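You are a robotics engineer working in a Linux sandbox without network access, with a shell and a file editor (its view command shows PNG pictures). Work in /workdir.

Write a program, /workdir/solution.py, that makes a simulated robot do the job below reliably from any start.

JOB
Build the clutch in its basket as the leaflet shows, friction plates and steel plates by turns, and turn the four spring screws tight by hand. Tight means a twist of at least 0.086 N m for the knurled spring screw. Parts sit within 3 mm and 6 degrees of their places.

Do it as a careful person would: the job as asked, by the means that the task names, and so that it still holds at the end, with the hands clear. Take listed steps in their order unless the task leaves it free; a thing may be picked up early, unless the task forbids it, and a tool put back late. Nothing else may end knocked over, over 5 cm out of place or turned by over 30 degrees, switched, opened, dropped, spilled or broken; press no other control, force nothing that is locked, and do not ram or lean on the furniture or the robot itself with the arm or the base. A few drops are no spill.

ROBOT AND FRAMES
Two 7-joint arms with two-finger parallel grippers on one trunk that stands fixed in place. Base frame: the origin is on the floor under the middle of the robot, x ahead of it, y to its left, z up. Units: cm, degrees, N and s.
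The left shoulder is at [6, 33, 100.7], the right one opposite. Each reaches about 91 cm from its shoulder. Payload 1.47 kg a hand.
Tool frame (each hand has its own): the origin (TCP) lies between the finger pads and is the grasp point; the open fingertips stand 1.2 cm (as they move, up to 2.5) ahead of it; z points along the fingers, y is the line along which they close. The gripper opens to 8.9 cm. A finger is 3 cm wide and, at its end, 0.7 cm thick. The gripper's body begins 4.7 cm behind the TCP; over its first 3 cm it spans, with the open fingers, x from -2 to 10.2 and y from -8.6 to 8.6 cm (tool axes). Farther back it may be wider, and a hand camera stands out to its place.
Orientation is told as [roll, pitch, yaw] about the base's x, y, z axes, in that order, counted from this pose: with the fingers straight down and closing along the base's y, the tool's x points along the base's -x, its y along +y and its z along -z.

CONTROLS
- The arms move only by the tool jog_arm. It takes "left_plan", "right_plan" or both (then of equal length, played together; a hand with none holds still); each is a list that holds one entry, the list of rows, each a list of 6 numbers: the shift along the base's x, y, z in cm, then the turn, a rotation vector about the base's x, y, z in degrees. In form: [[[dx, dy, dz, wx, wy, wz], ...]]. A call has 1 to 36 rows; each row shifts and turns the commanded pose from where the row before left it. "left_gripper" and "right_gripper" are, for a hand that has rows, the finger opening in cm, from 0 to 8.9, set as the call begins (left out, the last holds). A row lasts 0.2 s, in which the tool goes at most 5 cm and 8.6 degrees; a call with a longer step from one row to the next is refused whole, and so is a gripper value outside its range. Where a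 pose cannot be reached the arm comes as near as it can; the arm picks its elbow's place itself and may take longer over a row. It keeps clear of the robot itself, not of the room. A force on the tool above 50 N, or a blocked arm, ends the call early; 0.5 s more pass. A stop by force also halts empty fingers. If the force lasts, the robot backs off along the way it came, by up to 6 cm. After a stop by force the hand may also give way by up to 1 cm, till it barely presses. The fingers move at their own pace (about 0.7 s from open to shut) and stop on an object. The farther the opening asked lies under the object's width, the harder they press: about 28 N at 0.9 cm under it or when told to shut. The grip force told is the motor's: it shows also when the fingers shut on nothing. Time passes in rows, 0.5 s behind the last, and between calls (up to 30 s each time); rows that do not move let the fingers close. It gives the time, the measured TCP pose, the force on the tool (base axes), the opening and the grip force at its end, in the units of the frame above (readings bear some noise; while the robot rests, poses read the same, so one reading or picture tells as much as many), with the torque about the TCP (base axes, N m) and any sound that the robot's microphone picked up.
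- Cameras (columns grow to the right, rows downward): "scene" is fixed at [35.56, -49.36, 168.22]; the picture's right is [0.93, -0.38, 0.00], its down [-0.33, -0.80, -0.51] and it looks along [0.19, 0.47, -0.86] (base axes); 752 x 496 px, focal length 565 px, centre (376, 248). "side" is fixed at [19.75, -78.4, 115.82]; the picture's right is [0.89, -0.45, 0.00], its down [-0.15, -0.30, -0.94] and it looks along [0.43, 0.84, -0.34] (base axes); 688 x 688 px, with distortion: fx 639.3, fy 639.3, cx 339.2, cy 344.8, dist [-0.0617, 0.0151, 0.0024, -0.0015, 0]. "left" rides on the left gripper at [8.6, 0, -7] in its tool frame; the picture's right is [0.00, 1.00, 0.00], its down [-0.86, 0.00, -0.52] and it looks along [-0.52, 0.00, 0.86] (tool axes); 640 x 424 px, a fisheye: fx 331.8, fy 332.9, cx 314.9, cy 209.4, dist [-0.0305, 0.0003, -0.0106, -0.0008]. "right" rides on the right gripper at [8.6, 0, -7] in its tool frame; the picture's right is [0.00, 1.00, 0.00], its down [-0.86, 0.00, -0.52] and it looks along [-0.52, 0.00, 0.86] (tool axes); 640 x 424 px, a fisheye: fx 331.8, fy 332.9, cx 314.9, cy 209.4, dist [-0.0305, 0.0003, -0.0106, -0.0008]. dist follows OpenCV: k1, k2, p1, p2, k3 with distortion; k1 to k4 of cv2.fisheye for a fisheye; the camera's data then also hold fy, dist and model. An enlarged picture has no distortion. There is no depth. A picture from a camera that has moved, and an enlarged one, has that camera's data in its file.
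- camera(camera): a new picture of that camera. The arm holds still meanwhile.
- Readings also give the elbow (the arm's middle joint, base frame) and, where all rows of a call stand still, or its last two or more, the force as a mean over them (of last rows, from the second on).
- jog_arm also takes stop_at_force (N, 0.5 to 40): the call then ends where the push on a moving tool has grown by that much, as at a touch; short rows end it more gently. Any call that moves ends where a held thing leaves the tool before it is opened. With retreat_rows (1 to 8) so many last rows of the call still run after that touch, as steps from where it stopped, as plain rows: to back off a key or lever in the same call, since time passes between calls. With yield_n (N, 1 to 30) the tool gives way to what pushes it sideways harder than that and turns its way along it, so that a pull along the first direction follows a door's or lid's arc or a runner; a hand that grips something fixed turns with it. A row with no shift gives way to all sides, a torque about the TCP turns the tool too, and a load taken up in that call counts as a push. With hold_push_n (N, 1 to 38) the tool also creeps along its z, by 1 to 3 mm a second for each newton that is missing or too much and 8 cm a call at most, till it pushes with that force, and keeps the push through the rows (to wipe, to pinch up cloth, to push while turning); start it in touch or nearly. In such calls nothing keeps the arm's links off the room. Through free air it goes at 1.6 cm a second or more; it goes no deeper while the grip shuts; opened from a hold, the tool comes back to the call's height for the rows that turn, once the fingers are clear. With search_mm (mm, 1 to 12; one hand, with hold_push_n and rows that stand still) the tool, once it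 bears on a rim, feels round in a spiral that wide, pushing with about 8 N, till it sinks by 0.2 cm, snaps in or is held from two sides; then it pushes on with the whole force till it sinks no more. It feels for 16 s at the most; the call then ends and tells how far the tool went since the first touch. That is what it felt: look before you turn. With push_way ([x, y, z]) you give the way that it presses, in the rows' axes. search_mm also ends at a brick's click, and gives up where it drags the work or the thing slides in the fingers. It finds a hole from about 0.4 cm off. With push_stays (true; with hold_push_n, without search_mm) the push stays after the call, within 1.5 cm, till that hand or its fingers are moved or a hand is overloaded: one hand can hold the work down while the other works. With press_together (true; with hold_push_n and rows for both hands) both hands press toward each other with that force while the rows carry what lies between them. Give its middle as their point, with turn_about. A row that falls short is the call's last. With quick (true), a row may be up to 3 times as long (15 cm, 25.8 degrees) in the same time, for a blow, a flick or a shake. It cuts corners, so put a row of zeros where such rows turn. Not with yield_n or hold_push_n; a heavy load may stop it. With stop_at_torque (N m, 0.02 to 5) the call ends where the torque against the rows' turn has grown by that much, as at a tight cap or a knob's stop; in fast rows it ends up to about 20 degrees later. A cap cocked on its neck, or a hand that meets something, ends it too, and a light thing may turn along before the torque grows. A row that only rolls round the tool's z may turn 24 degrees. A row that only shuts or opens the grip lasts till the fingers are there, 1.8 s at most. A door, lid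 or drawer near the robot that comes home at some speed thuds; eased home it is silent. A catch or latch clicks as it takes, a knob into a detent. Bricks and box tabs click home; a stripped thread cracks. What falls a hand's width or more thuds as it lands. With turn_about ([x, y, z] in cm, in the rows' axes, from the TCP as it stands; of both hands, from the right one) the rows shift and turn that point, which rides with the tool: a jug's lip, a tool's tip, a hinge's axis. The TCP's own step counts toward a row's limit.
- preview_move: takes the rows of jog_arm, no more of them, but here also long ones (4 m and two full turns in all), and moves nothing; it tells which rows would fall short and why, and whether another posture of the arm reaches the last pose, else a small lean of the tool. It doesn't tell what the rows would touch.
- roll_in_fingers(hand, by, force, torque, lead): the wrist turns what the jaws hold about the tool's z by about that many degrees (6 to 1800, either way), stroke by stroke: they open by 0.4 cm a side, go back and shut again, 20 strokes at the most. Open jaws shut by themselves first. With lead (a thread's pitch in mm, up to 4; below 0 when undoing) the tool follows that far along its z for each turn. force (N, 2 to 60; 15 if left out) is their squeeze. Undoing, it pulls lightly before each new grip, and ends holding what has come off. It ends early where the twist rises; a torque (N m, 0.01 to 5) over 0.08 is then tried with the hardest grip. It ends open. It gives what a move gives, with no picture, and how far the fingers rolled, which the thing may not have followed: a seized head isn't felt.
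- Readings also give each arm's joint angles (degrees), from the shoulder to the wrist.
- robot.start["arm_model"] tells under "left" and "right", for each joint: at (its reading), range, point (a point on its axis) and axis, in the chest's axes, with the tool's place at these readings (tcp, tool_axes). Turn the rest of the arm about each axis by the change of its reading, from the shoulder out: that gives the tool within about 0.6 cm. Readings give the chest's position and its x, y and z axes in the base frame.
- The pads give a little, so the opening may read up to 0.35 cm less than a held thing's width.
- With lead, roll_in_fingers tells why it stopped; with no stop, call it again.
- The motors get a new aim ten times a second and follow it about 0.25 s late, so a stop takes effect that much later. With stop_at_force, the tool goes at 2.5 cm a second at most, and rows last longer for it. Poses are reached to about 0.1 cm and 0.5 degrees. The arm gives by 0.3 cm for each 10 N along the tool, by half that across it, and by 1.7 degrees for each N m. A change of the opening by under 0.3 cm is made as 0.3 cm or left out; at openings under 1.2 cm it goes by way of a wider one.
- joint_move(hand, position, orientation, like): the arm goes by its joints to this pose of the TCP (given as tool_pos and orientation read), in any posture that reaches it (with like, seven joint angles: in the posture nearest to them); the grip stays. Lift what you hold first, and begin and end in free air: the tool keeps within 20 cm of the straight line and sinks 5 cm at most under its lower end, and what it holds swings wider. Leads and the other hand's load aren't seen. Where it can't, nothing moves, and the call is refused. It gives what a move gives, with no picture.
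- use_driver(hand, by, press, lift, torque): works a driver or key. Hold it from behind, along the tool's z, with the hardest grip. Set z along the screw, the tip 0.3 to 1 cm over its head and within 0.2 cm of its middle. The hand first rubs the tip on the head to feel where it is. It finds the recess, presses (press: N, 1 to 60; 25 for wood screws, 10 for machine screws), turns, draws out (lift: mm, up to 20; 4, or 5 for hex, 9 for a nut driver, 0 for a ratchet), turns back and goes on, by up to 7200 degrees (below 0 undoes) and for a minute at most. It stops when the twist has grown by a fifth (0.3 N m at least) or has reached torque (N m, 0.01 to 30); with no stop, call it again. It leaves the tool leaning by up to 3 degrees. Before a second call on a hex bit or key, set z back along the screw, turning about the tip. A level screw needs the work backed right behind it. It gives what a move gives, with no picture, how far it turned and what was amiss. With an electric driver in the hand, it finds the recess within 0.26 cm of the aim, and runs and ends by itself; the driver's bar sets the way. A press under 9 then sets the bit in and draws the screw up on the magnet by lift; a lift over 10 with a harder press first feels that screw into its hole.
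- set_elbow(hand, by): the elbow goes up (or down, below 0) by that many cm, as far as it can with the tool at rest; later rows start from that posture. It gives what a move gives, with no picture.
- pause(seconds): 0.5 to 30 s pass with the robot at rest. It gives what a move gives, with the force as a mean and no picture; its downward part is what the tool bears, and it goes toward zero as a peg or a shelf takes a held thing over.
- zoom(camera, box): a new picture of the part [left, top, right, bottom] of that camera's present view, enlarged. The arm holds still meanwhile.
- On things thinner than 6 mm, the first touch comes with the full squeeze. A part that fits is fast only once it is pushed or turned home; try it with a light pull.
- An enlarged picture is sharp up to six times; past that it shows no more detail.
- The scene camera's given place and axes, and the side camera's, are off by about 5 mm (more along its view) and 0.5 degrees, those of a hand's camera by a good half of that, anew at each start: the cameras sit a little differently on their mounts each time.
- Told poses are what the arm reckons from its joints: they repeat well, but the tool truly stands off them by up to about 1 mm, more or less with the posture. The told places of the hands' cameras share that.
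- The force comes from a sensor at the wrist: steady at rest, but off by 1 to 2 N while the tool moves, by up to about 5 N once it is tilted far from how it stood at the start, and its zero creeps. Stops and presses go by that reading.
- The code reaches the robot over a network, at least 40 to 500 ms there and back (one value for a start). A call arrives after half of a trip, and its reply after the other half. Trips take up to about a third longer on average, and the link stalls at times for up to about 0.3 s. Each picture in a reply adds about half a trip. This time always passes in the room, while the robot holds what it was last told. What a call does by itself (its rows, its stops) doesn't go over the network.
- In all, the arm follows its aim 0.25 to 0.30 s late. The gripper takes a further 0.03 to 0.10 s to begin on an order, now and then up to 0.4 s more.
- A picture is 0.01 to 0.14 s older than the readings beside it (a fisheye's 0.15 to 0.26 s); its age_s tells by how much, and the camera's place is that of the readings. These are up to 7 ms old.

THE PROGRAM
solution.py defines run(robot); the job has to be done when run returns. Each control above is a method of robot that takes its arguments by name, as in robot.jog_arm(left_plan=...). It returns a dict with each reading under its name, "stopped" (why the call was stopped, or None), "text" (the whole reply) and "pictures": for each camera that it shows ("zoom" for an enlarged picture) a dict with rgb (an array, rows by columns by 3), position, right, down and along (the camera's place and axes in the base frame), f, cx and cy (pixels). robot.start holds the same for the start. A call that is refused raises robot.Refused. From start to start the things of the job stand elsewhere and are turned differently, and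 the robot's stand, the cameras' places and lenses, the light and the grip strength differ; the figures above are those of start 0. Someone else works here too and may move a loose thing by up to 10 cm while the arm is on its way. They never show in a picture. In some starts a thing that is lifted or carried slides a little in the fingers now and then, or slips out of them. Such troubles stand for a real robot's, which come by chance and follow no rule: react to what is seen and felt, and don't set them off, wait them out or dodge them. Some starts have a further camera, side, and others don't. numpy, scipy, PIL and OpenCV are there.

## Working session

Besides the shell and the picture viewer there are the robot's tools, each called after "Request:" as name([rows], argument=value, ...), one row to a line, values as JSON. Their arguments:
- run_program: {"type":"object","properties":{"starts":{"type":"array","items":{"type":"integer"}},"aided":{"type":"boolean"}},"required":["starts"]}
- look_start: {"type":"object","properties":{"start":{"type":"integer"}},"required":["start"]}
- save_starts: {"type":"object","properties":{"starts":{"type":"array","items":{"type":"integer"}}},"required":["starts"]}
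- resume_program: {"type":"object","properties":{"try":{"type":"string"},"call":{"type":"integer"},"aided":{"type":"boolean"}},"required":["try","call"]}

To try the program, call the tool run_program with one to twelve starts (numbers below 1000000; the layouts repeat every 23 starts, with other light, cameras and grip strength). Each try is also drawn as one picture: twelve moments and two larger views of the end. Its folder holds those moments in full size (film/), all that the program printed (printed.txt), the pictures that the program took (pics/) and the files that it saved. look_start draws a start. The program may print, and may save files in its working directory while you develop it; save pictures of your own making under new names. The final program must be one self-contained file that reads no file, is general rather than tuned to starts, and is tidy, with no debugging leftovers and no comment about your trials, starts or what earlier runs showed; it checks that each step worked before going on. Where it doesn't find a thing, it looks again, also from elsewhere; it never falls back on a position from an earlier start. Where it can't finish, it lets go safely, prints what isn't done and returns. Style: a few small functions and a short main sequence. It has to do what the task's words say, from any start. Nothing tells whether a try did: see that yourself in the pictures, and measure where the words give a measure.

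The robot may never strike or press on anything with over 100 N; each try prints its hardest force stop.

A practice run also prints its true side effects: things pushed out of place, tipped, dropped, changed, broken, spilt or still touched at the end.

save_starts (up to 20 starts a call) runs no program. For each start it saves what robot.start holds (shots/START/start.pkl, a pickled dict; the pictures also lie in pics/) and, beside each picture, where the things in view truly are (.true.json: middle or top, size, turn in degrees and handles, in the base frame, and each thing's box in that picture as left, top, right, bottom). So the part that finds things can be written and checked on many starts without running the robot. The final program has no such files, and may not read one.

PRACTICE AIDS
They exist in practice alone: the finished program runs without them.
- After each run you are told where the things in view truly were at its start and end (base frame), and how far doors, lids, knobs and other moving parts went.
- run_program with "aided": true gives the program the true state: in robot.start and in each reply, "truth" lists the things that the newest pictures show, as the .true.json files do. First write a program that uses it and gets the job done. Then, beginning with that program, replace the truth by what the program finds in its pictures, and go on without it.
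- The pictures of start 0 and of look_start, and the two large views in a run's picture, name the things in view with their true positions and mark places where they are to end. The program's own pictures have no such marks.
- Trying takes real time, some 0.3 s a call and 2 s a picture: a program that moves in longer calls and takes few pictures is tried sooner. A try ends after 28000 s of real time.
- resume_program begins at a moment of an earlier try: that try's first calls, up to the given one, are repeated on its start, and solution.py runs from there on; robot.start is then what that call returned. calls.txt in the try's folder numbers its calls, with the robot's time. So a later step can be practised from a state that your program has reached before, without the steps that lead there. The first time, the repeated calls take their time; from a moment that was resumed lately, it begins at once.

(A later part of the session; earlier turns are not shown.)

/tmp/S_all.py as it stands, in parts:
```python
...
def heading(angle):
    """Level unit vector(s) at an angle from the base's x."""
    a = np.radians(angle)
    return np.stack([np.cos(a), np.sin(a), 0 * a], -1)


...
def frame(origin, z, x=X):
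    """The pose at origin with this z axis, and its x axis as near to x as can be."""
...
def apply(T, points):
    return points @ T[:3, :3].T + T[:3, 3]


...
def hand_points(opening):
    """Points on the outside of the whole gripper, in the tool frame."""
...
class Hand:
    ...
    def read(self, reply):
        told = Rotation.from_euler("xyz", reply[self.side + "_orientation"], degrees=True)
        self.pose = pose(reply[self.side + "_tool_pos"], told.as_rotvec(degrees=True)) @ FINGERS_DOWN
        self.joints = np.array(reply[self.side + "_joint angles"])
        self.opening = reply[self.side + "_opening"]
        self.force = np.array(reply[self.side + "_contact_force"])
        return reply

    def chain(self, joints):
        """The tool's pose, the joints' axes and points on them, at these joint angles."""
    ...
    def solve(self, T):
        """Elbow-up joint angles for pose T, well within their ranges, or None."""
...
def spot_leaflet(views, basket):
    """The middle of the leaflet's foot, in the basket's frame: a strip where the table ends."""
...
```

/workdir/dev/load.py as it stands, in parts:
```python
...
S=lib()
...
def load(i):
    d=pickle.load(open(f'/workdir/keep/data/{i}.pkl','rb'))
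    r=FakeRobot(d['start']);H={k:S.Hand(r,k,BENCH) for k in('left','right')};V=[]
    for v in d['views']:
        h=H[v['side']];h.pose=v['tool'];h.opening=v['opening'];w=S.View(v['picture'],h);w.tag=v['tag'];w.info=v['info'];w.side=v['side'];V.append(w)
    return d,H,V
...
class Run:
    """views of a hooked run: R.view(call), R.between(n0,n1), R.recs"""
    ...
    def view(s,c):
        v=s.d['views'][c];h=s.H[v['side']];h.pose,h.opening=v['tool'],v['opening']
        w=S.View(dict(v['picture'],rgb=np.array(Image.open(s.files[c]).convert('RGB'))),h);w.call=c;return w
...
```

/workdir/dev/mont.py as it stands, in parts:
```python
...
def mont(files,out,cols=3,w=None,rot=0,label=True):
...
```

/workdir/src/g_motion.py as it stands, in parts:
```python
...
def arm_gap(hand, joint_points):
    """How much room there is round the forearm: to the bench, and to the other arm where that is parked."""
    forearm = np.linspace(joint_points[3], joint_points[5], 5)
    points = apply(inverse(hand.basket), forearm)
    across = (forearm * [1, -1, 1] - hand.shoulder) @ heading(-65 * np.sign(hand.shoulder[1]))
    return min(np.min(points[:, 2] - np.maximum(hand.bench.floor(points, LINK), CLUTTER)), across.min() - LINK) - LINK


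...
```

```bash
cd /workdir && sed -n '/^\[36[0-9] /,$p' runs/026_start16/log.txt | grep -v roll_in | cut -c1-200 | head -90
```

```text
[362 1244s] inspect l screw q0.72 [62.11  5.85 81.61] tilt 0 err [ 0.01 -0.05  0.01] true tilt 0 1.4s
[365 1255s] candidates screw [[87.0, -27.0], [73.0, -7.0]]
[371 1268s] inspect r screw q0.45 [ 88.44 -27.32  74.89] tilt 98 err [ 0.04  0.18 -0.11] true tilt 98 1.2s
[371 1268s] plan r none direct 0.1s
[374 1278s] plan r total 8.5 grip 6.3 crowd 0.0 w1.90 lean 62 goal [-13.63  -2.67   0.97] 0.3s
[376 1288s]   reach_for q0.81 [ 88.44 -27.32  74.89] tilt 98 err [ 0.04  0.18 -0.11] true tilt 98 out [0. 0. 0.]
[377 1291s]    jog_arm ["stopped in row 8 (right hand): the force on the tool changed by as much as was asked; the commanded pose now lies on the row's line, as far along as the tool got"]
[377 1291s]   lower off 1.71 F [-0.3  0.6 -0.3] j [  6.  65.  -4.  61.  25.  18. -12.]
[377 1291s] pick TROUBLE the fingers met something on their way to the screw
[378 1293s]    jog_arm ["stopped in row 5 (right hand): the force on the tool changed by as much as was asked; the commanded pose now lies on the row's line, as far along as the tool got"]
[378 1293s]   lower off 1.21 F [-0.3  0.7 -0.1] j [  6.  65.  -3.  61.  26.  17. -12.]
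[378 1293s] put_back
[387 1320s] inspect l screw q0.53 ('NONE at', array([65.91,  2.06, 82.55])) 1.6s
[390 1330s] candidates screw [[87.0, -27.0], [73.0, -7.0]]
[396 1344s] inspect r screw q0.57 [ 88.42 -27.42  75.1 ] tilt 98 err [0.02 0.08 0.1 ] true tilt 98 1.3s
[396 1344s] plan r none direct 0.1s
[398 1352s] plan r total 10.5 grip 6.8 crowd 0.0 w1.90 lean 48 goal [ -4.92 -53.55   0.97] 0.4s
[404 1365s] inspect r screw q0.68 [73.72 -6.76 75.5 ] tilt 180 err [-0.08  0.04  0.2 ] true tilt 180 1.2s
[404 1365s] plan r none direct 0.1s
[406 1373s] plan r total 6.3 grip 5.0 crowd 0.0 w0.56 lean 130 goal [ -4.92 -53.55   1.37] 0.6s
[408 1379s]   reach_for q0.94 [73.72 -6.76 75.5 ] tilt 180 err [-0.08  0.04  0.2 ] true tilt 180 out [0. 0. 0.]
[409 1384s]   lower off 0.03 F [-0.1  0.9 -0.4] j [ 20.  50.   2. 104.   3. -24.  -4.]
[415 1406s]   lower off 0.08 F [-0.8  0.9  2.6] j [-19.  30. -10. 116.  62.  40.  60.]
[423 1424s] inspect r screw q0.73 [ 59.54 -50.    75.08] tilt 98 err [-0.06  0.1   0.08] true tilt 98 1.6s
[423 1424s] plan r total 2.6 grip 1.0 crowd 0.0 w1.68 lean 90 goal [ 1.91 -1.91  8.5 ] 0.3s
[425 1432s]   reach_for q0.84 [ 59.54 -50.    75.08] tilt 98 err [-0.06  0.1   0.08] true tilt 98 out [0. 0. 0.]
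[426 1438s]   lower off 0.03 F [0.3 0.3 0. ] j [-15.  38.   1.  96.  -8.  52. -53.]
[432 1456s]   lower off 0.01 F [ 0.2  1.2 -0.8] j [  -5.   61.   21.   81.   81.   73. -140.]
[440 1473s] inspect r screw q0.78 [65.82  2.15 82.22] tilt 0 err [-0.08  0.05  0.02] true tilt 0 1.6s
[444 1496s]   lower off 0.08 F [ 0.6  0.  -0.2] j [ 18.  49.  16.  65. -13.  68. -11.]
[455 1663s] inspect l screw q0.77 [65.91  2.04 81.65] tilt 0 err [ 0.01 -0.06  0.05] true tilt 0 1.8s
[458 1674s] candidates screw [[87.0, -27.0]]
[464 1688s] inspect r screw q0.56 [ 88.31 -27.41  74.97] tilt 90 err [-0.09  0.09 -0.03] true tilt 98 1.2s
[464 1688s] plan r none direct 0.1s
[466 1696s] plan r total 7.8 grip 5.9 crowd 0.0 w1.90 lean 48 goal [ -4.92 -53.55   0.97] 0.5s
[468 1705s]   reach_for q0.54 [ 88.31 -27.41  74.97] tilt 90 err [-0.09  0.09 -0.03] true tilt 98 out [0. 0. 0.]
[469 1708s]    jog_arm ["stopped in row 9 (right hand): the force on the tool changed by as much as was asked; the commanded pose now lies on the row's line, as far along as the tool got"]
[469 1708s]   lower off 1.66 F [0.3 1.  0. ] j [ 5. 64. -1. 68. 14.  6. -2.]
[469 1708s] pick TROUBLE the fingers met something on their way to the screw
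[470 1710s]    jog_arm ["stopped in row 3 (right hand): the force on the tool changed by as much as was asked; the commanded pose now lies on the row's line, as far along as the tool got"]
[470 1710s]   lower off 1.61 F [-1.5  0.1  0.2] j [ 6. 64. -2. 68. 14.  6. -1.]
[470 1710s] put_back
[479 1736s] inspect l screw q0.55 ('NONE at', array([62.09,  2.06, 82.55])) 1.7s
[482 1747s] candidates screw [[87.0, -27.0]]
[488 1760s] inspect r screw q0.62 [ 88.43 -27.45  75.21] tilt 98 err [0.03 0.05 0.21] true tilt 98 1.4s
[488 1760s] plan r none direct 0.1s
[490 1768s] plan r total 9.8 grip 5.4 crowd 0.0 w1.90 lean 62 goal [ -4.92 -53.55   0.97] 0.7s
[492 1777s]   reach_for q0.80 [ 88.43 -27.45  75.21] tilt 98 err [0.03 0.05 0.21] true tilt 98 out [0. 0. 0.]
[493 1780s]    jog_arm ["stopped in row 11 (right hand): the force on the tool changed by as much as was asked; the commanded pose now lies on the row's line, as far along as the tool got"]
[493 1780s]   lower off 1.21 F [-0.1  1.2 -0.1] j [ 2. 66.  3. 60. 14. 17. -6.]
[493 1780s] pick TROUBLE the fingers met something on their way to the screw
[494 1784s]   lower off 0.05 F [0.  0.8 0.1] j [ 2. 67.  2. 60. 14. 17. -5.]
[494 1784s] put_back
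[503 1812s] inspect l screw q0.51 ('NONE at', array([62.09,  2.06, 82.55])) 1.6s
[506 1823s] candidates screw [[87.0, -27.0]]
[512 1836s] inspect r screw q0.79 [ 88.42 -27.38  75.09] tilt 98 err [0.02 0.12 0.09] true tilt 98 1.5s
[512 1836s] plan r none direct 0.1s
[514 1845s] plan r total 12.3 grip 6.3 crowd 0.0 w1.90 lean 62 goal [-13.63  -2.67   0.97] 0.4s
[516 1850s] candidates screw [[88.0, -27.0]]
[518 1856s] candidates screw []
[520 1860s] candidates screw []
[523 1868s] candidates screw []
[525 1873s] candidates screw []
[527 1878s] candidates screw []
[529 1883s] candidates screw []
[532 1895s]   reach_for q0.65 [ 88.42 -27.38  75.09] tilt 98 err [0.02 0.12 0.09] true tilt 98 out [0. 0. 0.]
[533 1900s]   lower off 0.07 F [0.8 1.  1.6] j [ -4.  68.  12.  60.  26.  18. -20.]
[540 1924s]   lower off 0.05 F [0.  0.1 0.8] j [ 65.  54. -24.  76.  -9.  77. 132.]
[547 1943s] inspect r screw q0.82 [50.11  0.94 75.11] tilt 98 err [-0.09  0.04  0.11] true tilt 99 1.7s
[547 1943s] plan r total 2.5 grip 1.0 crowd 0.0 w1.68 lean 90 goal [-1.91 -1.91  8.5 ] 0.3s
[549 1952s]   reach_for q0.85 [50.11  0.94 75.11] tilt 98 err [-0.09  0.04  0.11] true tilt 99 out [0. 0. 0.]
[550 1957s]   lower off 0.03 F [-0.1  0.4  0.1] j [ 32.  37.  12.  99. -18.  50. -42.]
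[556 1976s]   lower off 0.08 F [ 0.2  1.1 -0.6] j [   4.   60.    5.   79.   85.   89. -139.]
[564 1993s] inspect r screw q0.75 [62.01  2.14 82.26] tilt 1 err [-0.09  0.04  0.06] true tilt 0 1.7s
[569 2018s]   lower off 0.04 F [1.1 0.  0. ] j [ 20.  40.  12.  80.  -9.  61. -11.]
[580 2186s] inspect l screw q0.74 [62.09  2.04 81.61] tilt 1 err [-0.01 -0.06  0.01] true tilt 0 1.8s
```

```bash
cd /workdir && sed -n '/^\[3[0-9] /,/^\[6[0-9] /p' runs/026_start20/log.txt | cut -c1-200 | head -24; echo ...; sed -n '/^\[36[0-9] /,$p' runs/026_start20/log.txt | grep -v roll_in | cut -c1-200 | head -90
```

```text
[33 100s] candidates friction plate [[28.0, 46.0], [45.0, 34.0], [29.0, 31.0]]
[39 111s] inspect l friction plate q0.94 [28.41 45.97 75.55] tilt 0 err [ 0.01 -0.03  0.05] true tilt 0 0.6s
[39 111s] plan l total 4.2 grip 1.9 crowd 0.1 w6.72 lean 13 goal [0.   0.   6.07] 0.2s
[41 118s]   reach_for q0.90 [28.41 45.97 75.55] tilt 0 err [ 0.01 -0.03  0.05] true tilt 0 out [0. 0. 0.]
[42 123s]   lower off 0.08 F [ 0.4 -0.4  0.7] j [-18.  -5.  -9. 160.  -9.  37. -14.]
[45 127s]   refit q0.78 moved [ 0.13  0.15 -0.29 -0.29 -0.28  0.89] [28.62 45.84 80.3 ] tilt 0 err [ 0.02 -0.06  0.  ] true tilt 0
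[47 132s]   refit q0.80 moved [ 0.01  0.03 -0.    0.29  0.07 -0.07] [38.96 13.95 84.39] tilt 0 err [ 0.06 -0.05 -0.01] true tilt 0
[49 136s]    jog_arm ["stopped in row 6 (left hand): the force on the tool changed by as much as was asked; the commanded pose now lies on the row's line, as far along as the tool got"]
[49 136s]   lower off 1.68 F [0.5 0.  1.4] j [ 10.   6.  19. 134.   2.  53.  13.]
[57 150s] inspect l friction plate q0.79 [38.96 13.99 77.72] tilt 0 err [-0.04 -0.01  0.02] true tilt 0 1.0s
[60 160s] candidates steel plate [[28.0, -19.0], [28.0, -4.0], [25.0, -47.0]]
...
[366 1066s] inspect l screw q0.83 [40.93 15.92 81.65] tilt 0 err [0.03 0.02 0.05] true tilt 0 1.7s
[369 1078s] candidates screw [[60.0, -14.0], [54.0, -24.0], [65.0, -13.0]]
[375 1091s] inspect r screw q0.73 [ 59.57 -13.08  74.99] tilt 98 err [-0.03  0.02 -0.01] true tilt 98 1.4s
[375 1091s] plan r total 2.6 grip 1.0 crowd 0.0 w1.68 lean 90 goal [-1.91  1.91  8.5 ] 0.4s
[377 1098s]   reach_for q0.83 [ 59.57 -13.08  74.99] tilt 98 err [-0.03  0.02 -0.01] true tilt 98 out [0. 0. 0.]
[378 1103s]   lower off 0.11 F [-0.1  0.4  1.1] j [ 27.  39. -14.  97.  22.  49.  40.]
[381 1112s]    jog_arm ['right hand out of reach, approached as far as the arm can: row 20 (row 20: the arm would meet the other arm; short by 2.3 cm and 6.0 degrees)']
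[383 1114s]    jog_arm ['right hand out of reach, approached as far as the arm can: row 1 (row 1: the arm would meet the other arm; short by 2.8 cm and 7.0 degrees)']
[383 1114s] swing TROUBLE the arm fell short
[383 1114s] place TROUBLE the arm fell short
[384 1115s]    jog_arm ['right hand out of reach, approached as far as the arm can: row 2 (row 2: the arm would meet the other arm; short by 0.5 cm and 0.0 degrees)']
[386 1126s]   lower off 0.10 F [ 0.3  0.2 -0.1] j [21. 38. -6. 97. 16. 48. 43.]
[386 1126s] put_back
[396 1156s] inspect l screw q0.58 ('NONE at', array([37.09, 15.92, 82.53])) 0.6s
[399 1165s] candidates screw [[41.0, 22.0], [60.0, -14.0], [54.0, -24.0], [65.0, -13.0]]
[404 1179s] inspect r screw q0.00 ('NONE at', array([41.04, 22.48, 75.36])) 0.2s
[410 1193s] inspect r screw q0.76 [ 59.54 -13.1   75.02] tilt 98 err [ 0.04 -0.    0.02] true tilt 98 1.3s
[410 1193s] plan r total 2.7 grip 1.0 crowd 0.0 w1.68 lean 90 goal [-1.91  1.91  8.5 ] 0.3s
[413 1203s]   reach_for q0.82 [ 59.54 -13.1   75.02] tilt 98 err [ 0.04 -0.    0.02] true tilt 98 out [0. 0. 0.]
[414 1207s]   lower off 0.10 F [0.5 0.2 0.4] j [ 29.  40. -15.  95.  22.  52.  40.]
[420 1227s]   lower off 0.07 F [ 3.4 -0.4 -0.6] j [  27.   46.    3.  106.   88.   88. -152.]
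[427 1241s] inspect r screw q0.80 [37.13 15.92 82.19] tilt 0 err [ 0.03  0.02 -0.01] true tilt 0 1.5s
[433 1264s]   lower off 0.06 F [ 0.3 -0.7 -0.3] j [  7. -12.  22. 149.   7.  42. -22.]
[445 1435s] inspect l screw q0.82 [37.1  15.92 81.66] tilt 0 err [0.   0.02 0.06] true tilt 0 1.6s
[448 1446s] candidates screw [[41.0, 22.0], [54.0, -24.0], [65.0, -13.0]]
[453 1460s] inspect r screw q0.00 ('NONE at', array([41.04, 22.48, 75.36])) 0.2s
[459 1475s] inspect r screw q0.86 [ 54.71 -23.36  75.07] tilt 98 err [0.01 0.04 0.07] true tilt 98 1.5s
[459 1475s] plan r total 3.2 grip 1.0 crowd 0.0 w1.68 lean 90 goal [ 1.91 -1.91  8.5 ] 0.3s
[462 1485s]   reach_for q0.87 [ 54.71 -23.36  75.07] tilt 98 err [0.01 0.04 0.07] true tilt 98 out [0. 0. 0.]
[463 1490s]   lower off 0.09 F [-0.3 -0.3 -0.1] j [ 29.  20. -20. 130.  28.  28. 121.]
[466 1499s]    jog_arm ['right hand out of reach, approached as far as the arm can: row 22 (row 22: the arm would meet the other arm; short by 0.6 cm and 1.0 degrees)']
[469 1508s]   lower off 0.08 F [-0.8 -3.9 -0.2] j [  34.   77.   63.  100. -132.  138.  136.]
[480 1539s] inspect r screw q0.80 [40.94 12.1  82.21] tilt 1 err [0.04 0.   0.01] true tilt 0 2.0s
[483 1556s]   lower off 0.05 F [ 0.7 -0.6  0. ] j [ 14.  -2.  17. 139.   1.  43. -15.]
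[494 1721s] inspect l screw q0.78 [40.92 12.11 81.62] tilt 1 err [0.02 0.01 0.02] true tilt 0 1.7s
[499 1738s] candidates screw [[65.0, -13.0]]
[506 1751s] inspect r screw q0.76 [ 66.13 -11.96  75.06] tilt 98 err [0.03 0.04 0.06] true tilt 98 1.4s
[506 1751s] plan r total 3.0 grip 1.0 crowd 0.0 w1.68 lean 90 goal [-1.91 -1.91  8.5 ] 0.2s
[509 1762s]   reach_for q0.84 [ 66.13 -11.96  75.06] tilt 98 err [0.03 0.04 0.06] true tilt 98 out [0. 0. 0.]
[510 1766s]   lower off 0.07 F [-0.3  0.1 -0.2] j [ 28.  41. -14.  95.  23.  41. 108.]
[515 1784s]   swing miss r [-0.18  0.13 -0.02 -0.37 -0.35  0.33] [  32.   84.   75.  104. -145.  151.  126.]
[517 1790s]   lower off 0.05 F [-1.8 -5.7 -2.4] j [  34.   87.   71.  102. -146.  150.  129.]
[528 1824s] inspect r screw q0.78 [37.15 12.07 82.18] tilt 0 err [ 0.05 -0.03 -0.02] true tilt 0 2.2s
[532 1843s]   lower off 0.05 F [ 0.4 -0.1 -0.2] j [ 35.  -8.  -1. 146.   0.  42. -11.]
[545 2022s] inspect l screw q0.82 [37.09 12.07 81.61] tilt 1 err [-0.01 -0.03  0.01] true tilt 0 1.9s
```

```bash
cd /workdir && cat > /tmp/a.py <<'E'
from load import *
R=Run('026_start16')
for r in R.recs:
    if r[0]=='reach' and r[2] in (376,468,492,532):
        T,g=r[4],r[5];tool=T@g
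        print(r[2],'tool',tool[:3,3],'z',tool[:3,2],'x',tool[:3,0],'y',tool[:3,1])
        P=S.apply(tool,S.hand_points(2.9));i=np.argsort(P[:,2])
        body=P[S.hand_points(2.9)[:,2]<-3];print(' lowest body',body[np.argsort(body[:,2])[:3]])
for t in R.d['views'][376]['truth']:
    print(t['name'],t.get('centre'),t.get('size'),t.get('yaw'))
import mont
E
cd dev && python /tmp/a.py 2>&1 | head -40 || true; cd /workdir; PYTHONPATH=dev python /tmp/a.py | head -40; cat dev/mont.py; ls runs/026_start16/film
```

```text
Traceback (most recent call last):
  File "/tmp/a.py", line 1, in <module>
    from load import *
ModuleNotFoundError: No module named 'load'
import sys
from PIL import Image, ImageDraw
def mont(files,out,cols=3,w=None,rot=0,label=True):
    ims=[Image.open(f).convert('RGB') if isinstance(f,str) else Image.fromarray(f) for f in files]
    if rot: ims=[i.rotate(rot) for i in ims]
    if w: ims=[i.resize((w,int(i.size[1]*w/i.size[0])),Image.LANCZOS) for i in ims]
    W=max(i.size[0] for i in ims);H=max(i.size[1] for i in ims)
    rows=(len(ims)+cols-1)//cols
    M=Image.new('RGB',(W*cols,H*rows))
    for k,i in enumerate(ims):
        M.paste(i,((k%cols)*W,(k//cols)*H))
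        if label and isinstance(files[k],str): ImageDraw.Draw(M).text(((k%cols)*W+3,(k//cols)*H+3),files[k].split('/')[-1],fill=(255,255,0))
    M.save(out)
if __name__=='__main__':
    mont(sys.argv[4:],sys.argv[1],int(sys.argv[2]),int(sys.argv[3]) or None)
00_0s.png
01_62s.png
02_120s.png
03_189s.png
04_298s.png
05_462s.png
06_642s.png
07_882s.png
08_1140s.png
09_1432s.png
10_1830s.png
11_2194s.pngTraceback (most recent call last):
  File "/tmp/a.py", line 1, in <module>
    from load import *
  File "/workdir/dev/load.py", line 6, in <module>
    S=lib()
  File "/workdir/dev/load.py", line 5, in lib
    m=types.ModuleType('S');open('/tmp/S_all.py','w').write(src);exec(compile(src,'/tmp/S_all.py','exec'),m.__dict__);return m
                                                                 ~~~~^^^^^^^^^^^^^^^^^^^^^^^^^^^^^^^^^^^^^^^^^^^^^^^^
  File "/tmp/S_all.py", line 9, in <module>
    import cv2
ModuleNotFoundError: No module named 'cv2'
```

```bash
cd /workdir; cat > dev/py <<'E'
#!/bin/bash
cd /workdir; PYTHONPATH=$PYTHONPATH:/workdir/dev exec python "$@"
E
chmod +x dev/py; dev/py /tmp/a.py | head -40
```

```text
376 tool [ 87.44 -27.74  77.29] z [ 0.59  0.13 -0.79] x [ 0.8  -0.12  0.58] y [-0.01 -0.98 -0.18]
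 lowest body [[ 82.85 -33.    78.64]
 [ 84.39 -34.39  78.8 ]
 [ 82.87 -31.43  78.92]]
468 tool [ 87.27 -27.67  77.16] z [ 0.67  0.07 -0.74] x [ 0.74 -0.14  0.66] y [-0.06 -0.99 -0.14]
 lowest body [[ 77.46 -29.36  78.15]
 [ 82.27 -32.59  78.27]
 [ 77.58 -27.28  78.45]]
492 tool [ 87.62 -27.83  77.38] z [ 0.59  0.14 -0.8 ] x [ 0.81 -0.12  0.58] y [-0.01 -0.98 -0.18]
 lowest body [[ 83.04 -33.09  78.75]
 [ 84.59 -34.48  78.91]
 [ 83.06 -31.51  79.04]]
532 tool [ 87.45 -28.23  77.39] z [ 0.59  0.28 -0.76] x [ 0.81 -0.2   0.55] y [ 0.01 -0.94 -0.34]
 lowest body [[ 84.56 -35.11  77.74]
 [ 82.99 -33.75  77.82]
 [ 82.97 -32.25  78.37]]
brown friction plate [64.1, 3.9, 78.2] [12.1, 12.1, 0.3] -90.0
plain steel plate [64.0, 4.0, 78.4] [10.9, 10.9, 0.2] -60.0
brown friction plate [64.0, 4.0, 78.6] [12.1, 12.1, 0.3] -91.0
plain steel plate [64.0, 3.9, 78.0] [10.9, 10.9, 0.2] -60.0
brown friction plate [64.0, 3.9, 77.7] [12.1, 12.1, 0.3] -45.0
red pressure plate [63.9, 4.0, 79.8] [10.9, 10.9, 2.1] -90.0
clutch spring [65.9, 2.1, 80.7] [1.8, 1.8, 2.2] 126.0
clutch spring [65.9, 6.0, 80.7] [1.8, 1.8, 2.2] -90.0
clutch spring [62.0, 5.9, 80.7] [1.8, 1.8, 2.2] 83.0
clutch spring [62.1, 2.1, 80.7] [1.8, 1.8, 2.2] 156.0
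knurled spring screw [73.8, -6.8, 75.3] [2.0, 2.0, 2.7] -40.0
knurled spring screw [62.1, 5.9, 81.6] [2.0, 2.0, 2.7] -12.0
knurled spring screw [65.9, 5.9, 81.6] [2.0, 2.0, 2.7] -15.0
knurled spring screw [88.4, -27.5, 75.0] [2.0, 2.0, 2.7] -129.0
drilled screw block [76.1, -26.4, 75.1] [17.6, 3.6, 2.2] -87.0
leaflet [90.0, -2.0, 87.3] [42.0, 19.3, 26.5] -90.0
```

```bash
cd /workdir && cat > /tmp/a.py <<'E'
from load import *
import glob
for d in sorted(glob.glob('runs/026_*')):
    R=Run(d);h=R.H['left']
    L=[(c,t) for c,v in R.d['views'].items() for t in v['truth'] if t['name']=='leaflet']
    print(d,'est',S.apply(h.basket,R.bench.leaflet),'first',L[0][1]['centre'],L[0][1]['yaw'],'last',L[-1][0],L[-1][1]['centre'],L[-1][1]['yaw'],L[-1][1].get('tilt'))
    print('   ',{t['name']:(t['centre'],t['yaw']) for c,v in R.d['views'].items() for t in v['truth'] if 'block' in t['name']})
print(sorted({t['name'] for c,v in R.d['views'].items() for t in v['truth']}))
E
dev/py /tmp/a.py
```

```text
runs/026_start13 est [79.78 14.24 73.9 ] first [89.1, 13.9, 87.3] -90.0 last 527 [89.1, 13.9, 87.3] -90.0 0
    {'drilled screw block': ([74.5, -13.0, 75.1], -90.0)}
runs/026_start16 est [81.   -1.73 74.05] first [90.0, -2.0, 87.3] -90.0 last 580 [90.4, -1.1, 87.3] -90.0 0
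    {'drilled screw block': ([76.1, -26.4, 75.1], -87.0)}
runs/026_start19 est [75.98  8.6  73.99] first [84.8, 7.5, 87.3] -90.0 last 525 [84.9, 7.6, 87.3] -89.0 0
    {'drilled screw block': ([69.5, -23.0, 75.1], -90.0)}
runs/026_start2 est [78.96 -2.07 73.99] first [88.2, -2.8, 87.3] -90.0 last 427 [88.2, -2.8, 87.3] -90.0 0
    {'drilled screw block': ([74.5, -28.0, 75.1], -90.0)}
runs/026_start20 est [54.5  14.62 74.03] first [63.9, 14.0, 87.3] -90.0 last 545 [62.6, 17.9, 87.3] -94.0 0
    {'drilled screw block': ([46.7, -15.3, 75.1], -82.0)}
runs/026_start4 est [79.78  9.22 74.03] first [88.9, 9.0, 87.3] -90.0 last 483 [88.9, 9.0, 87.3] -90.0 0
    {'drilled screw block': ([74.5, -18.0, 75.1], -90.0)}
['brown friction plate', 'clutch spring', 'drilled screw block', 'knurled spring screw', 'leaflet', 'plain steel plate', 'red pressure plate', 'wooden plate rest']
```

```bash
cd /workdir && cat > /tmp/a.py <<'E'
from load import *
import glob,mont
for d in ['runs/026_start16','runs/026_start19','runs/026_start20']:
    R=Run(d);last=None
    for c,v in R.d['views'].items():
        for t in v['truth']:
            if t['name']=='leaflet':
                k=(t['centre'],t['yaw'])
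                if k!=last: print(d,c,k)
                last=k
mont.mont(['start0/pics/000_side.png','start0/pics/000_scene.png'],'/tmp/v/a.png',2)
E
dev/py /tmp/a.py; ls shots/20/pics; python -c "
import json
for t in json.load(open('/workdir/shots/0/pics/000_side.true.json')):
    if t['name']=='leaflet': print(t)"
```

```text
runs/026_start16 5 ([90.0, -2.0, 87.3], -90.0)
runs/026_start16 384 ([90.2, -1.6, 87.3], -90.0)
runs/026_start16 476 ([90.3, -1.4, 87.3], -90.0)
runs/026_start16 500 ([90.4, -1.1, 87.3], -90.0)
runs/026_start19 3 ([84.8, 7.5, 87.3], -90.0)
runs/026_start19 323 ([84.9, 7.6, 87.3], -89.0)
runs/026_start20 4 ([63.9, 14.0, 87.3], -90.0)
runs/026_start20 401 ([62.5, 17.7, 87.3], -94.0)
runs/026_start20 544 ([62.6, 17.9, 87.3], -94.0)
000_left.json
000_left.png
000_left.true.json
000_right.json
000_right.png
000_right.true.json
000_scene.json
000_scene.png
000_scene.true.json
000_side.json
000_side.png
000_side.true.jsonTraceback (most recent call last):
  File "<string>", line 4, in <module>
    if t['name']=='leaflet': print(t)
       ~^^^^^^^^
TypeError: string indices must be integers, not 'str'
```

View /tmp/v/a.png

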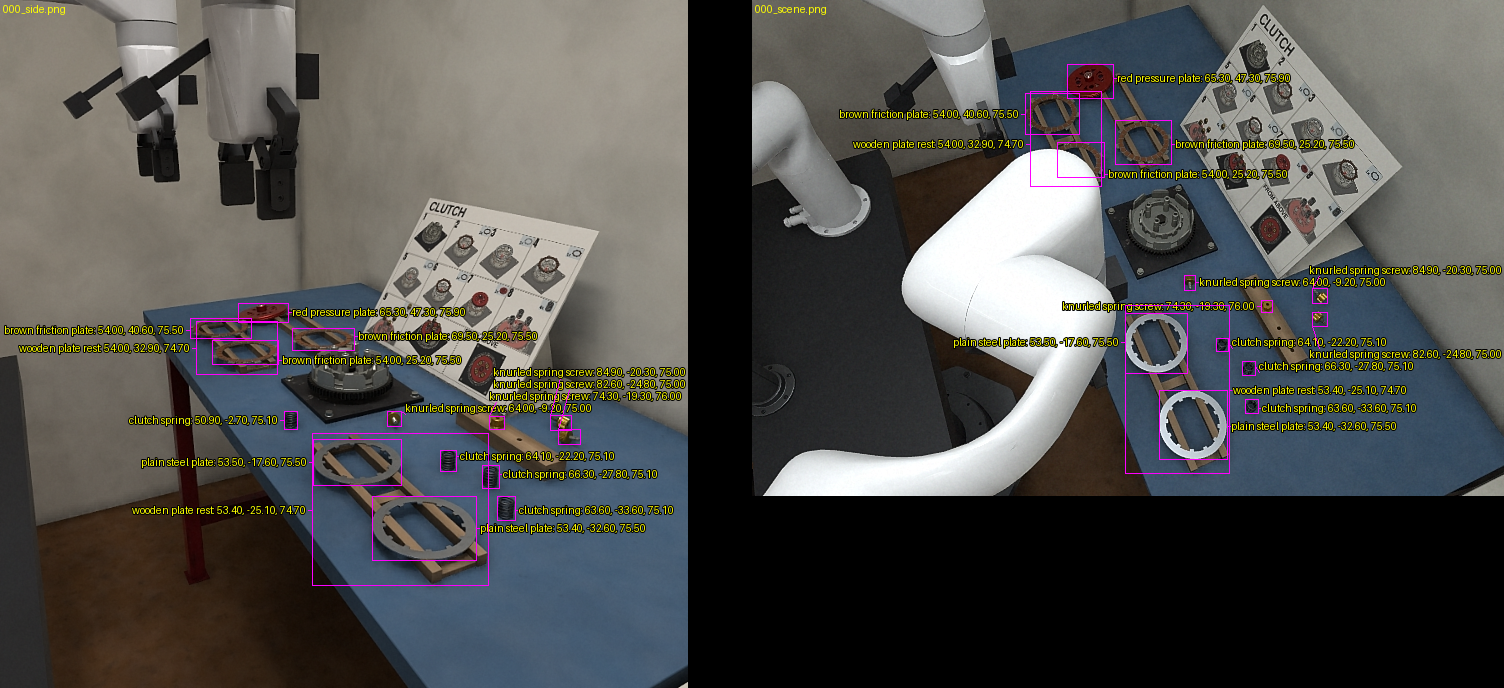

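```bash
cd /workdir && cat > /tmp/a.py <<'E'
import json,numpy as np,cv2
def ray(n,u,v):
    c=json.load(open(f'start0/pics/000_{n}.json'))
    K=np.array([[c['f'],0,c['cx']],[0,c.get('fy',c['f']),c['cy']],[0,0,1]])
    p=cv2.undistortPoints(np.array([[[u,v]]],float),K,np.array(c.get('dist',[0]*5),float))[0,0]
    d=p[0]*np.array(c['right'])+p[1]*np.array(c['down'])+np.array(c['along'])
    return np.array(c['position']),d/np.linalg.norm(d)
def tri(a,b):
    A=sum(np.eye(3)-np.outer(d,d) for o,d in(a,b));B=sum((np.eye(3)-np.outer(d,d))@o for o,d in(a,b));return np.linalg.solve(A,B).round(1)
print(tri(ray('side',598,231),ray('scene',649,167)),tri(ray('side',430,198),ray('scene',511,5)))
for n,u,v in(('scene',529,279),('scene',429,130),('side',521,412),('scene',610,248),('scene',590,222)):
    o,d=ray(n,u,v);print(n,(o+d*(74.2-o[2])/d[2]).round(1))
d=json.load(open('shots/0/pics/000_left.true.json'));print(type(d), [ (k if isinstance(k,str) else k) for k in d][:3])
import pickle,glob
for i in range(23):
    L=[t for f in glob.glob(f'shots/{i}/pics/*.true.json') for t in (lambda d:d['things'] if 'things' in d else list(d.values())[0])(json.load(open(f))) if isinstance(t,dict) and t.get('name')=='leaflet']
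    print(i,[(t['centre'],t['size'],t['yaw']) for t in L][:1])
E
dev/py /tmp/a.py
```

```text
[ 93.7 -15.1 100.9] [ 93.   25.9 100.9]
scene [ 80.4 -15.5  74.2]
scene [78.7 24.9 74.2]
side [ 83.  -13.9  74.2]
scene [ 98.2 -15.6  74.2]
scene [98.  -9.  74.2]
<class 'dict'> ['time_s', 'things']
0 []
1 []
2 []
3 []
4 []
5 []
6 []
7 []
8 []
9 []
10 []
11 []
12 []
13 []
14 []
15 [([78.9, 9.0, 87.3], [42.0, 19.3, 26.5], -90.0)]
16 []
17 []
18 []
19 []
20 [([63.9, 14.0, 87.3], [42.0, 19.3, 26.5], -90.0)]
21 []
22 []
```

```bash
cd /workdir && sed -n '378,388p;463,470p;510,518p' runs/026_start20/calls.txt | cut -c1-250; cat > /tmp/a.py <<'E'
from load import *
R=Run('026_start20');h=R.H['right'];hl=R.H['left']
print(h.arm['range'],h.shoulder)
for r in R.recs:
    if r[0]=='reach' and r[3]=='screw':
        T,g=r[4],r[5]
        print(r[2],'grip z',g[:3,2],'x',g[:3,0])
for j in ([34,77,63,100,-132,138,136],[34,87,71,102,-146,150,129],[27,46,3,106,88,88,-152]):
    T,ax,P=h.chain(np.array(j,float));s=h.solve(T)
    print('tool',T[:3,3],'z',T[:3,2],'x',T[:3,0],'\n actual',P[[3,5]].round().tolist(),'\n mine',s.round(),h.chain(s)[2][[3,5]].round().tolist(),S.arm_gap(h,h.chain(s)[2]),S.arm_gap(h,P))
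o=S.heading(25);T=S.frame(hl.shoulder+40*o,-S.Z,o);s=hl.solve(T);print('park',s,hl.chain(s)[2].round().tolist())
E
dev/py /tmp/a.py
```

```text
378 1103.0 s jog_arm
379 1104.2 s jog_arm
380 1107.1 s jog_arm
381 1111.9 s jog_arm
382 1113.1 s set_elbow
383 1114.1 s jog_arm
384 1115.2 s jog_arm
385 1122.2 s jog_arm
386 1126.4 s jog_arm
387 1127.5 s jog_arm
388 1130.5 s jog_arm
463 1489.8 s jog_arm
464 1491.2 s jog_arm
465 1494.1 s jog_arm
466 1499.3 s jog_arm
467 1502.5 s jog_arm
468 1504.6 s jog_arm
469 1508.4 s jog_arm
470 1509.5 s jog_arm
510 1766.2 s jog_arm
511 1767.4 s jog_arm
512 1770.3 s jog_arm
513 1778.4 s jog_arm
514 1782.8 s jog_arm
515 1783.8 s set_elbow
516 1785.9 s jog_arm
517 1789.7 s jog_arm
518 1790.8 s jog_arm
[[-175.  175.]
 [-116.  118.]
 [-175.  175.]
 [  -3.  181.]
 [-175.  175.]
 [ -95.  178.]
 [-175.  175.]] [  6.   -32.99 100.7 ]
336 grip z [ 0.  0. -1.] x [1. 0. 0.]
377 grip z [-1.  0. -0.] x [-0.  0.  1.]
413 grip z [-1.  0. -0.] x [-0.  0.  1.]
462 grip z [-1.  0. -0.] x [-0.  0.  1.]
509 grip z [-1.  0. -0.] x [-0.  0.  1.]
tool [39.26 12.51 83.97] z [ 0.94 -0.34 -0.01] x [0.02 0.   1.  ] 
 actual [[27.0, -13.0, 105.0], [14.0, 16.0, 90.0]] 
 mine [ 80.  50.   0.  97. -81.  95. 147.] [[10.0, -8.0, 115.0], [15.0, 17.0, 91.0]] 3.1088701333104254 3.938460596062953
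tool [35.12 12.65 84.67] z [ 0.94 -0.34  0.01] x [-0.01  0.01  1.  ] 
 actual [[28.0, -12.0, 101.0], [10.0, 16.0, 89.0]] 
 mine [ 85.  50.   0.  98. -78.  99. 148.] [[8.0, -7.0, 116.0], [10.0, 17.0, 91.0]] 0.9798074387923048 2.3428358860501888
tool [38.29 13.63 83.78] z [-0.5   0.87 -0.01] x [-0.01  0.01  1.  ] 
 actual [[28.0, -22.0, 117.0], [47.0, -9.0, 91.0]] 
 mine [  30.   46.    0.  106.   89.   90. -152.] [[27.0, -21.0, 117.0], [47.0, -9.0, 91.0]] 5.658710244085919 5.649220332832721
park [-24.99 -14.69   0.   125.62  -0.    69.07   0.01] [[6.0, 33.0, 101.0], [6.0, 33.0, 101.0], [-1.0, 30.0, 129.0], [4.0, 32.0, 130.0], [35.0, 47.0, 125.0], [35.0, 47.0, 125.0], [42.0, 50.0, 116.0]]
```

```bash
cd /workdir && cat > /tmp/a.py <<'E'
from load import *
R=Run('026_start20');h=R.H['right'];hl=R.H['left']
for c,v in R.d['views'].items():
    if 360<c<415 or 500<c: print(c,v['side'][0],v['tool'][:3,3],v['tool'][:3,2],[t['centre'] for t in v['truth'] if t['name']=='leaflet'])
R=Run('026_start19')
for c,v in R.d['views'].items():
    if 300<c<324: print(c,v['side'][0],v['tool'][:3,3],v['tool'][:3,2],[t['centre'] for t in v['truth'] if t['name']=='leaflet'])
E
dev/py /tmp/a.py; sed -n '/^\[29[0-9] /,/^\[33[0-9] /p' runs/026_start19/log.txt | cut -c1-200
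```

```text
362 l [34.95 12.   90.24] [ 0.54  0.36 -0.76] [[63.9, 14.0, 87.3]]
365 l [40.35 23.06 90.24] [ 0.05 -0.65 -0.76] []
366 l [40.35 23.06 90.24] [ 0.05 -0.65 -0.76] []
369 r [ 36.55 -16.67 100.44] [ 0.41  0.23 -0.88] []
371 r [ 56.83 -18.62  84.68] [ 0.26  0.46 -0.85] []
374 r [ 54.36 -11.48  84.69] [ 0.5  -0.18 -0.85] [[63.9, 14.0, 87.3]]
375 r [ 54.36 -11.48  84.69] [ 0.5  -0.18 -0.85] [[63.9, 14.0, 87.3]]
377 r [ 61.32 -14.66  81.23] [-0.07  0.13 -0.99] []
393 l [30.97 12.3  90.86] [ 0.56  0.33 -0.76] []
396 l [36.79 23.06 90.93] [ 0.02 -0.65 -0.76] []
399 r [ 36.53 -16.73 100.41] [ 0.41  0.22 -0.88] []
401 r [41.84 16.7  84.7 ] [-0.07  0.53 -0.85] [[62.5, 17.7, 87.3]]
404 r [35.45 20.7  84.71] [ 0.51  0.16 -0.85] []
406 r [ 56.88 -18.53  84.67] [ 0.26  0.46 -0.85] []
409 r [ 54.31 -11.53  84.67] [ 0.5  -0.18 -0.85] []
410 r [ 54.31 -11.53  84.67] [ 0.5  -0.18 -0.85] []
413 r [ 61.37 -14.65  81.22] [-0.1   0.1  -0.99] []
502 r [ 62.23 -17.71  84.77] [ 0.28  0.46 -0.85] []
505 r [ 61.36 -12.7   85.61] [ 0.36 -0.01 -0.93] []
506 r [ 61.36 -12.7   85.61] [ 0.36 -0.01 -0.93] []
509 r [ 65.34 -14.19  81.33] [ 0.07  0.12 -0.99] []
523 r [37.71  6.2  91.69] [-0.05  0.53 -0.85] []
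527 r [31.42 10.59 91.73] [ 0.52  0.14 -0.85] []
528 r [31.42 10.59 91.73] [ 0.52  0.14 -0.85] []
541 l [30.73  9.   90.2 ] [ 0.59  0.28 -0.76] []
544 l [37.41 19.28 90.25] [-0.03 -0.65 -0.76] [[62.6, 17.9, 87.3]]
545 l [37.41 19.28 90.25] [-0.03 -0.65 -0.76] [[62.6, 17.9, 87.3]]
301 r [ 55.24 -22.87 100.42] [ 0.46  0.09 -0.88] []
303 r [ 74.63 -22.37  84.68] [ 0.33  0.42 -0.85] []
306 r [ 73.1  -14.95  84.63] [ 0.47 -0.25 -0.85] [[84.8, 7.5, 87.3]]
307 r [ 73.1  -14.95  84.63] [ 0.47 -0.25 -0.85] [[84.8, 7.5, 87.3]]
310 r [ 76.88 -17.18  81.2 ] [ 0.14 -0.04 -0.99] [[84.8, 7.5, 87.3]]
323 r [59.47  0.26 91.77] [ 0.14  0.51 -0.85] [[84.9, 7.6, 87.3]]
[290 620s]   lower off 0.09 F [-0.4 -0.3  2.9] j [ 46.  38. -15.  87.  11.  57.  -2.]
[298 633s] inspect r spring q0.76 [57.09  2.15 80.8 ] tilt 3 err [-0.01  0.05  0.1 ] true tilt 0 0.9s
[301 640s] candidates screw [[78.0, -18.0], [72.0, -1.0], [84.0, -24.0], [62.0, -34.0]]
[307 652s] inspect r screw q0.81 [ 79.1  -17.81  74.91] tilt 98 err [ 0.   -0.01 -0.09] true tilt 100 1.5s
[307 652s] plan r total 4.7 grip 1.0 crowd 0.5 w1.68 lean 90 goal [1.91 1.91 8.5 ] 0.2s
[310 662s]   reach_for q0.84 [ 79.1  -17.81  74.91] tilt 98 err [ 0.   -0.01 -0.09] true tilt 100 out [0. 0. 0.]
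[311 667s]   lower off 0.07 F [-0.2  0.1  1.6] j [   8.   62.   11.   57.  -17.   55. -141.]
[318 689s]   lower off 0.07 F [ 1.2  0.  -0.6] j [ 64.  60.  -8.  79. -86.  85. 139.]
[326 706s] inspect r screw q0.81 [60.93  5.9  82.25] tilt 0 err [0.03 0.   0.05] true tilt 0 1.7s
[331 725s]   lower off 0.06 F [ 0.2 -0.1  0.2] j [ 20.  34.   8.  89.  -6.  57. -15.]
```

```bash
cd /workdir && cat > /tmp/a.py <<'E'
from load import *
import glob,mont,re
ims=[]
for d in sorted(glob.glob('runs/026_*'))+sorted(glob.glob('keep/runs/022*')):
    R=Run(d);h=R.H['left']
    L=[t for c,v in R.d['views'].items() for t in v['truth'] if t['name']=='leaflet'][0]
    foot=np.array(L['centre'])-[9.65,0,0]
    calls=[int(m[1]) for m in re.finditer(r'\[(\d+) \d+s\] candidates',open(d+'/log.txt').read())]
    V=[R.view(next(c for c in calls if R.d['views'][c]['side']==s)) for s in('left','right')]
    F=[x.first_view for x in R.H.values()]
    print(d[-8:],*[(S.apply(h.basket,S.spot_leaflet(v,h.basket))-foot)[:2] for v in (F,V,F+V)],foot[:2]-h.basket[:2,3])
    if len(ims)<6: ims+=[v.rgb for v in V]
mont.mont(ims,'/tmp/v/a.png',2)
E
dev/py /tmp/a.py
```

```text
_start13 [0.33 0.64] [0.33 0.04] [0.33 0.04] [15.47 -0.1 ]
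_start16 [0.35 0.57] [0.35 0.27] [0.35 0.27] [16.35 -5.97]
_start19 [0.83 0.8 ] [0.53 0.2 ] [0.83 0.2 ] [16.16  3.46]
6_start2 [0.41 0.73] [0.72 0.14] [0.72 0.14] [14.5  -1.76]
_start20 [0.25 0.02] [0.25 0.32] [0.25 0.32] [15.25 -0.01]
6_start4 [0.23 0.22] [0.23 0.22] [0.23 0.22] [15.27  0.04]
_start13 [0.33 0.35] [0.33 0.05] [0.33 0.05] [15.47 -0.1 ]
_start16 [0.36 0.27] [0.36 0.27] [0.36 0.27] [16.34 -5.95]
_start19 [0.81 0.82] [0.52 0.22] [0.82 0.22] [16.16  3.47]
2_start2 [0.43 0.45] [0.73 0.16] [0.73 0.16] [14.49 -1.75]
_start20 [0.27 0.02] [0.27 0.32] [0.27 0.32] [15.23 -0.02]
2_start7 [0.21 0.35] [0.21 0.35] [0.21 0.35] [15.29 -0.05]
```

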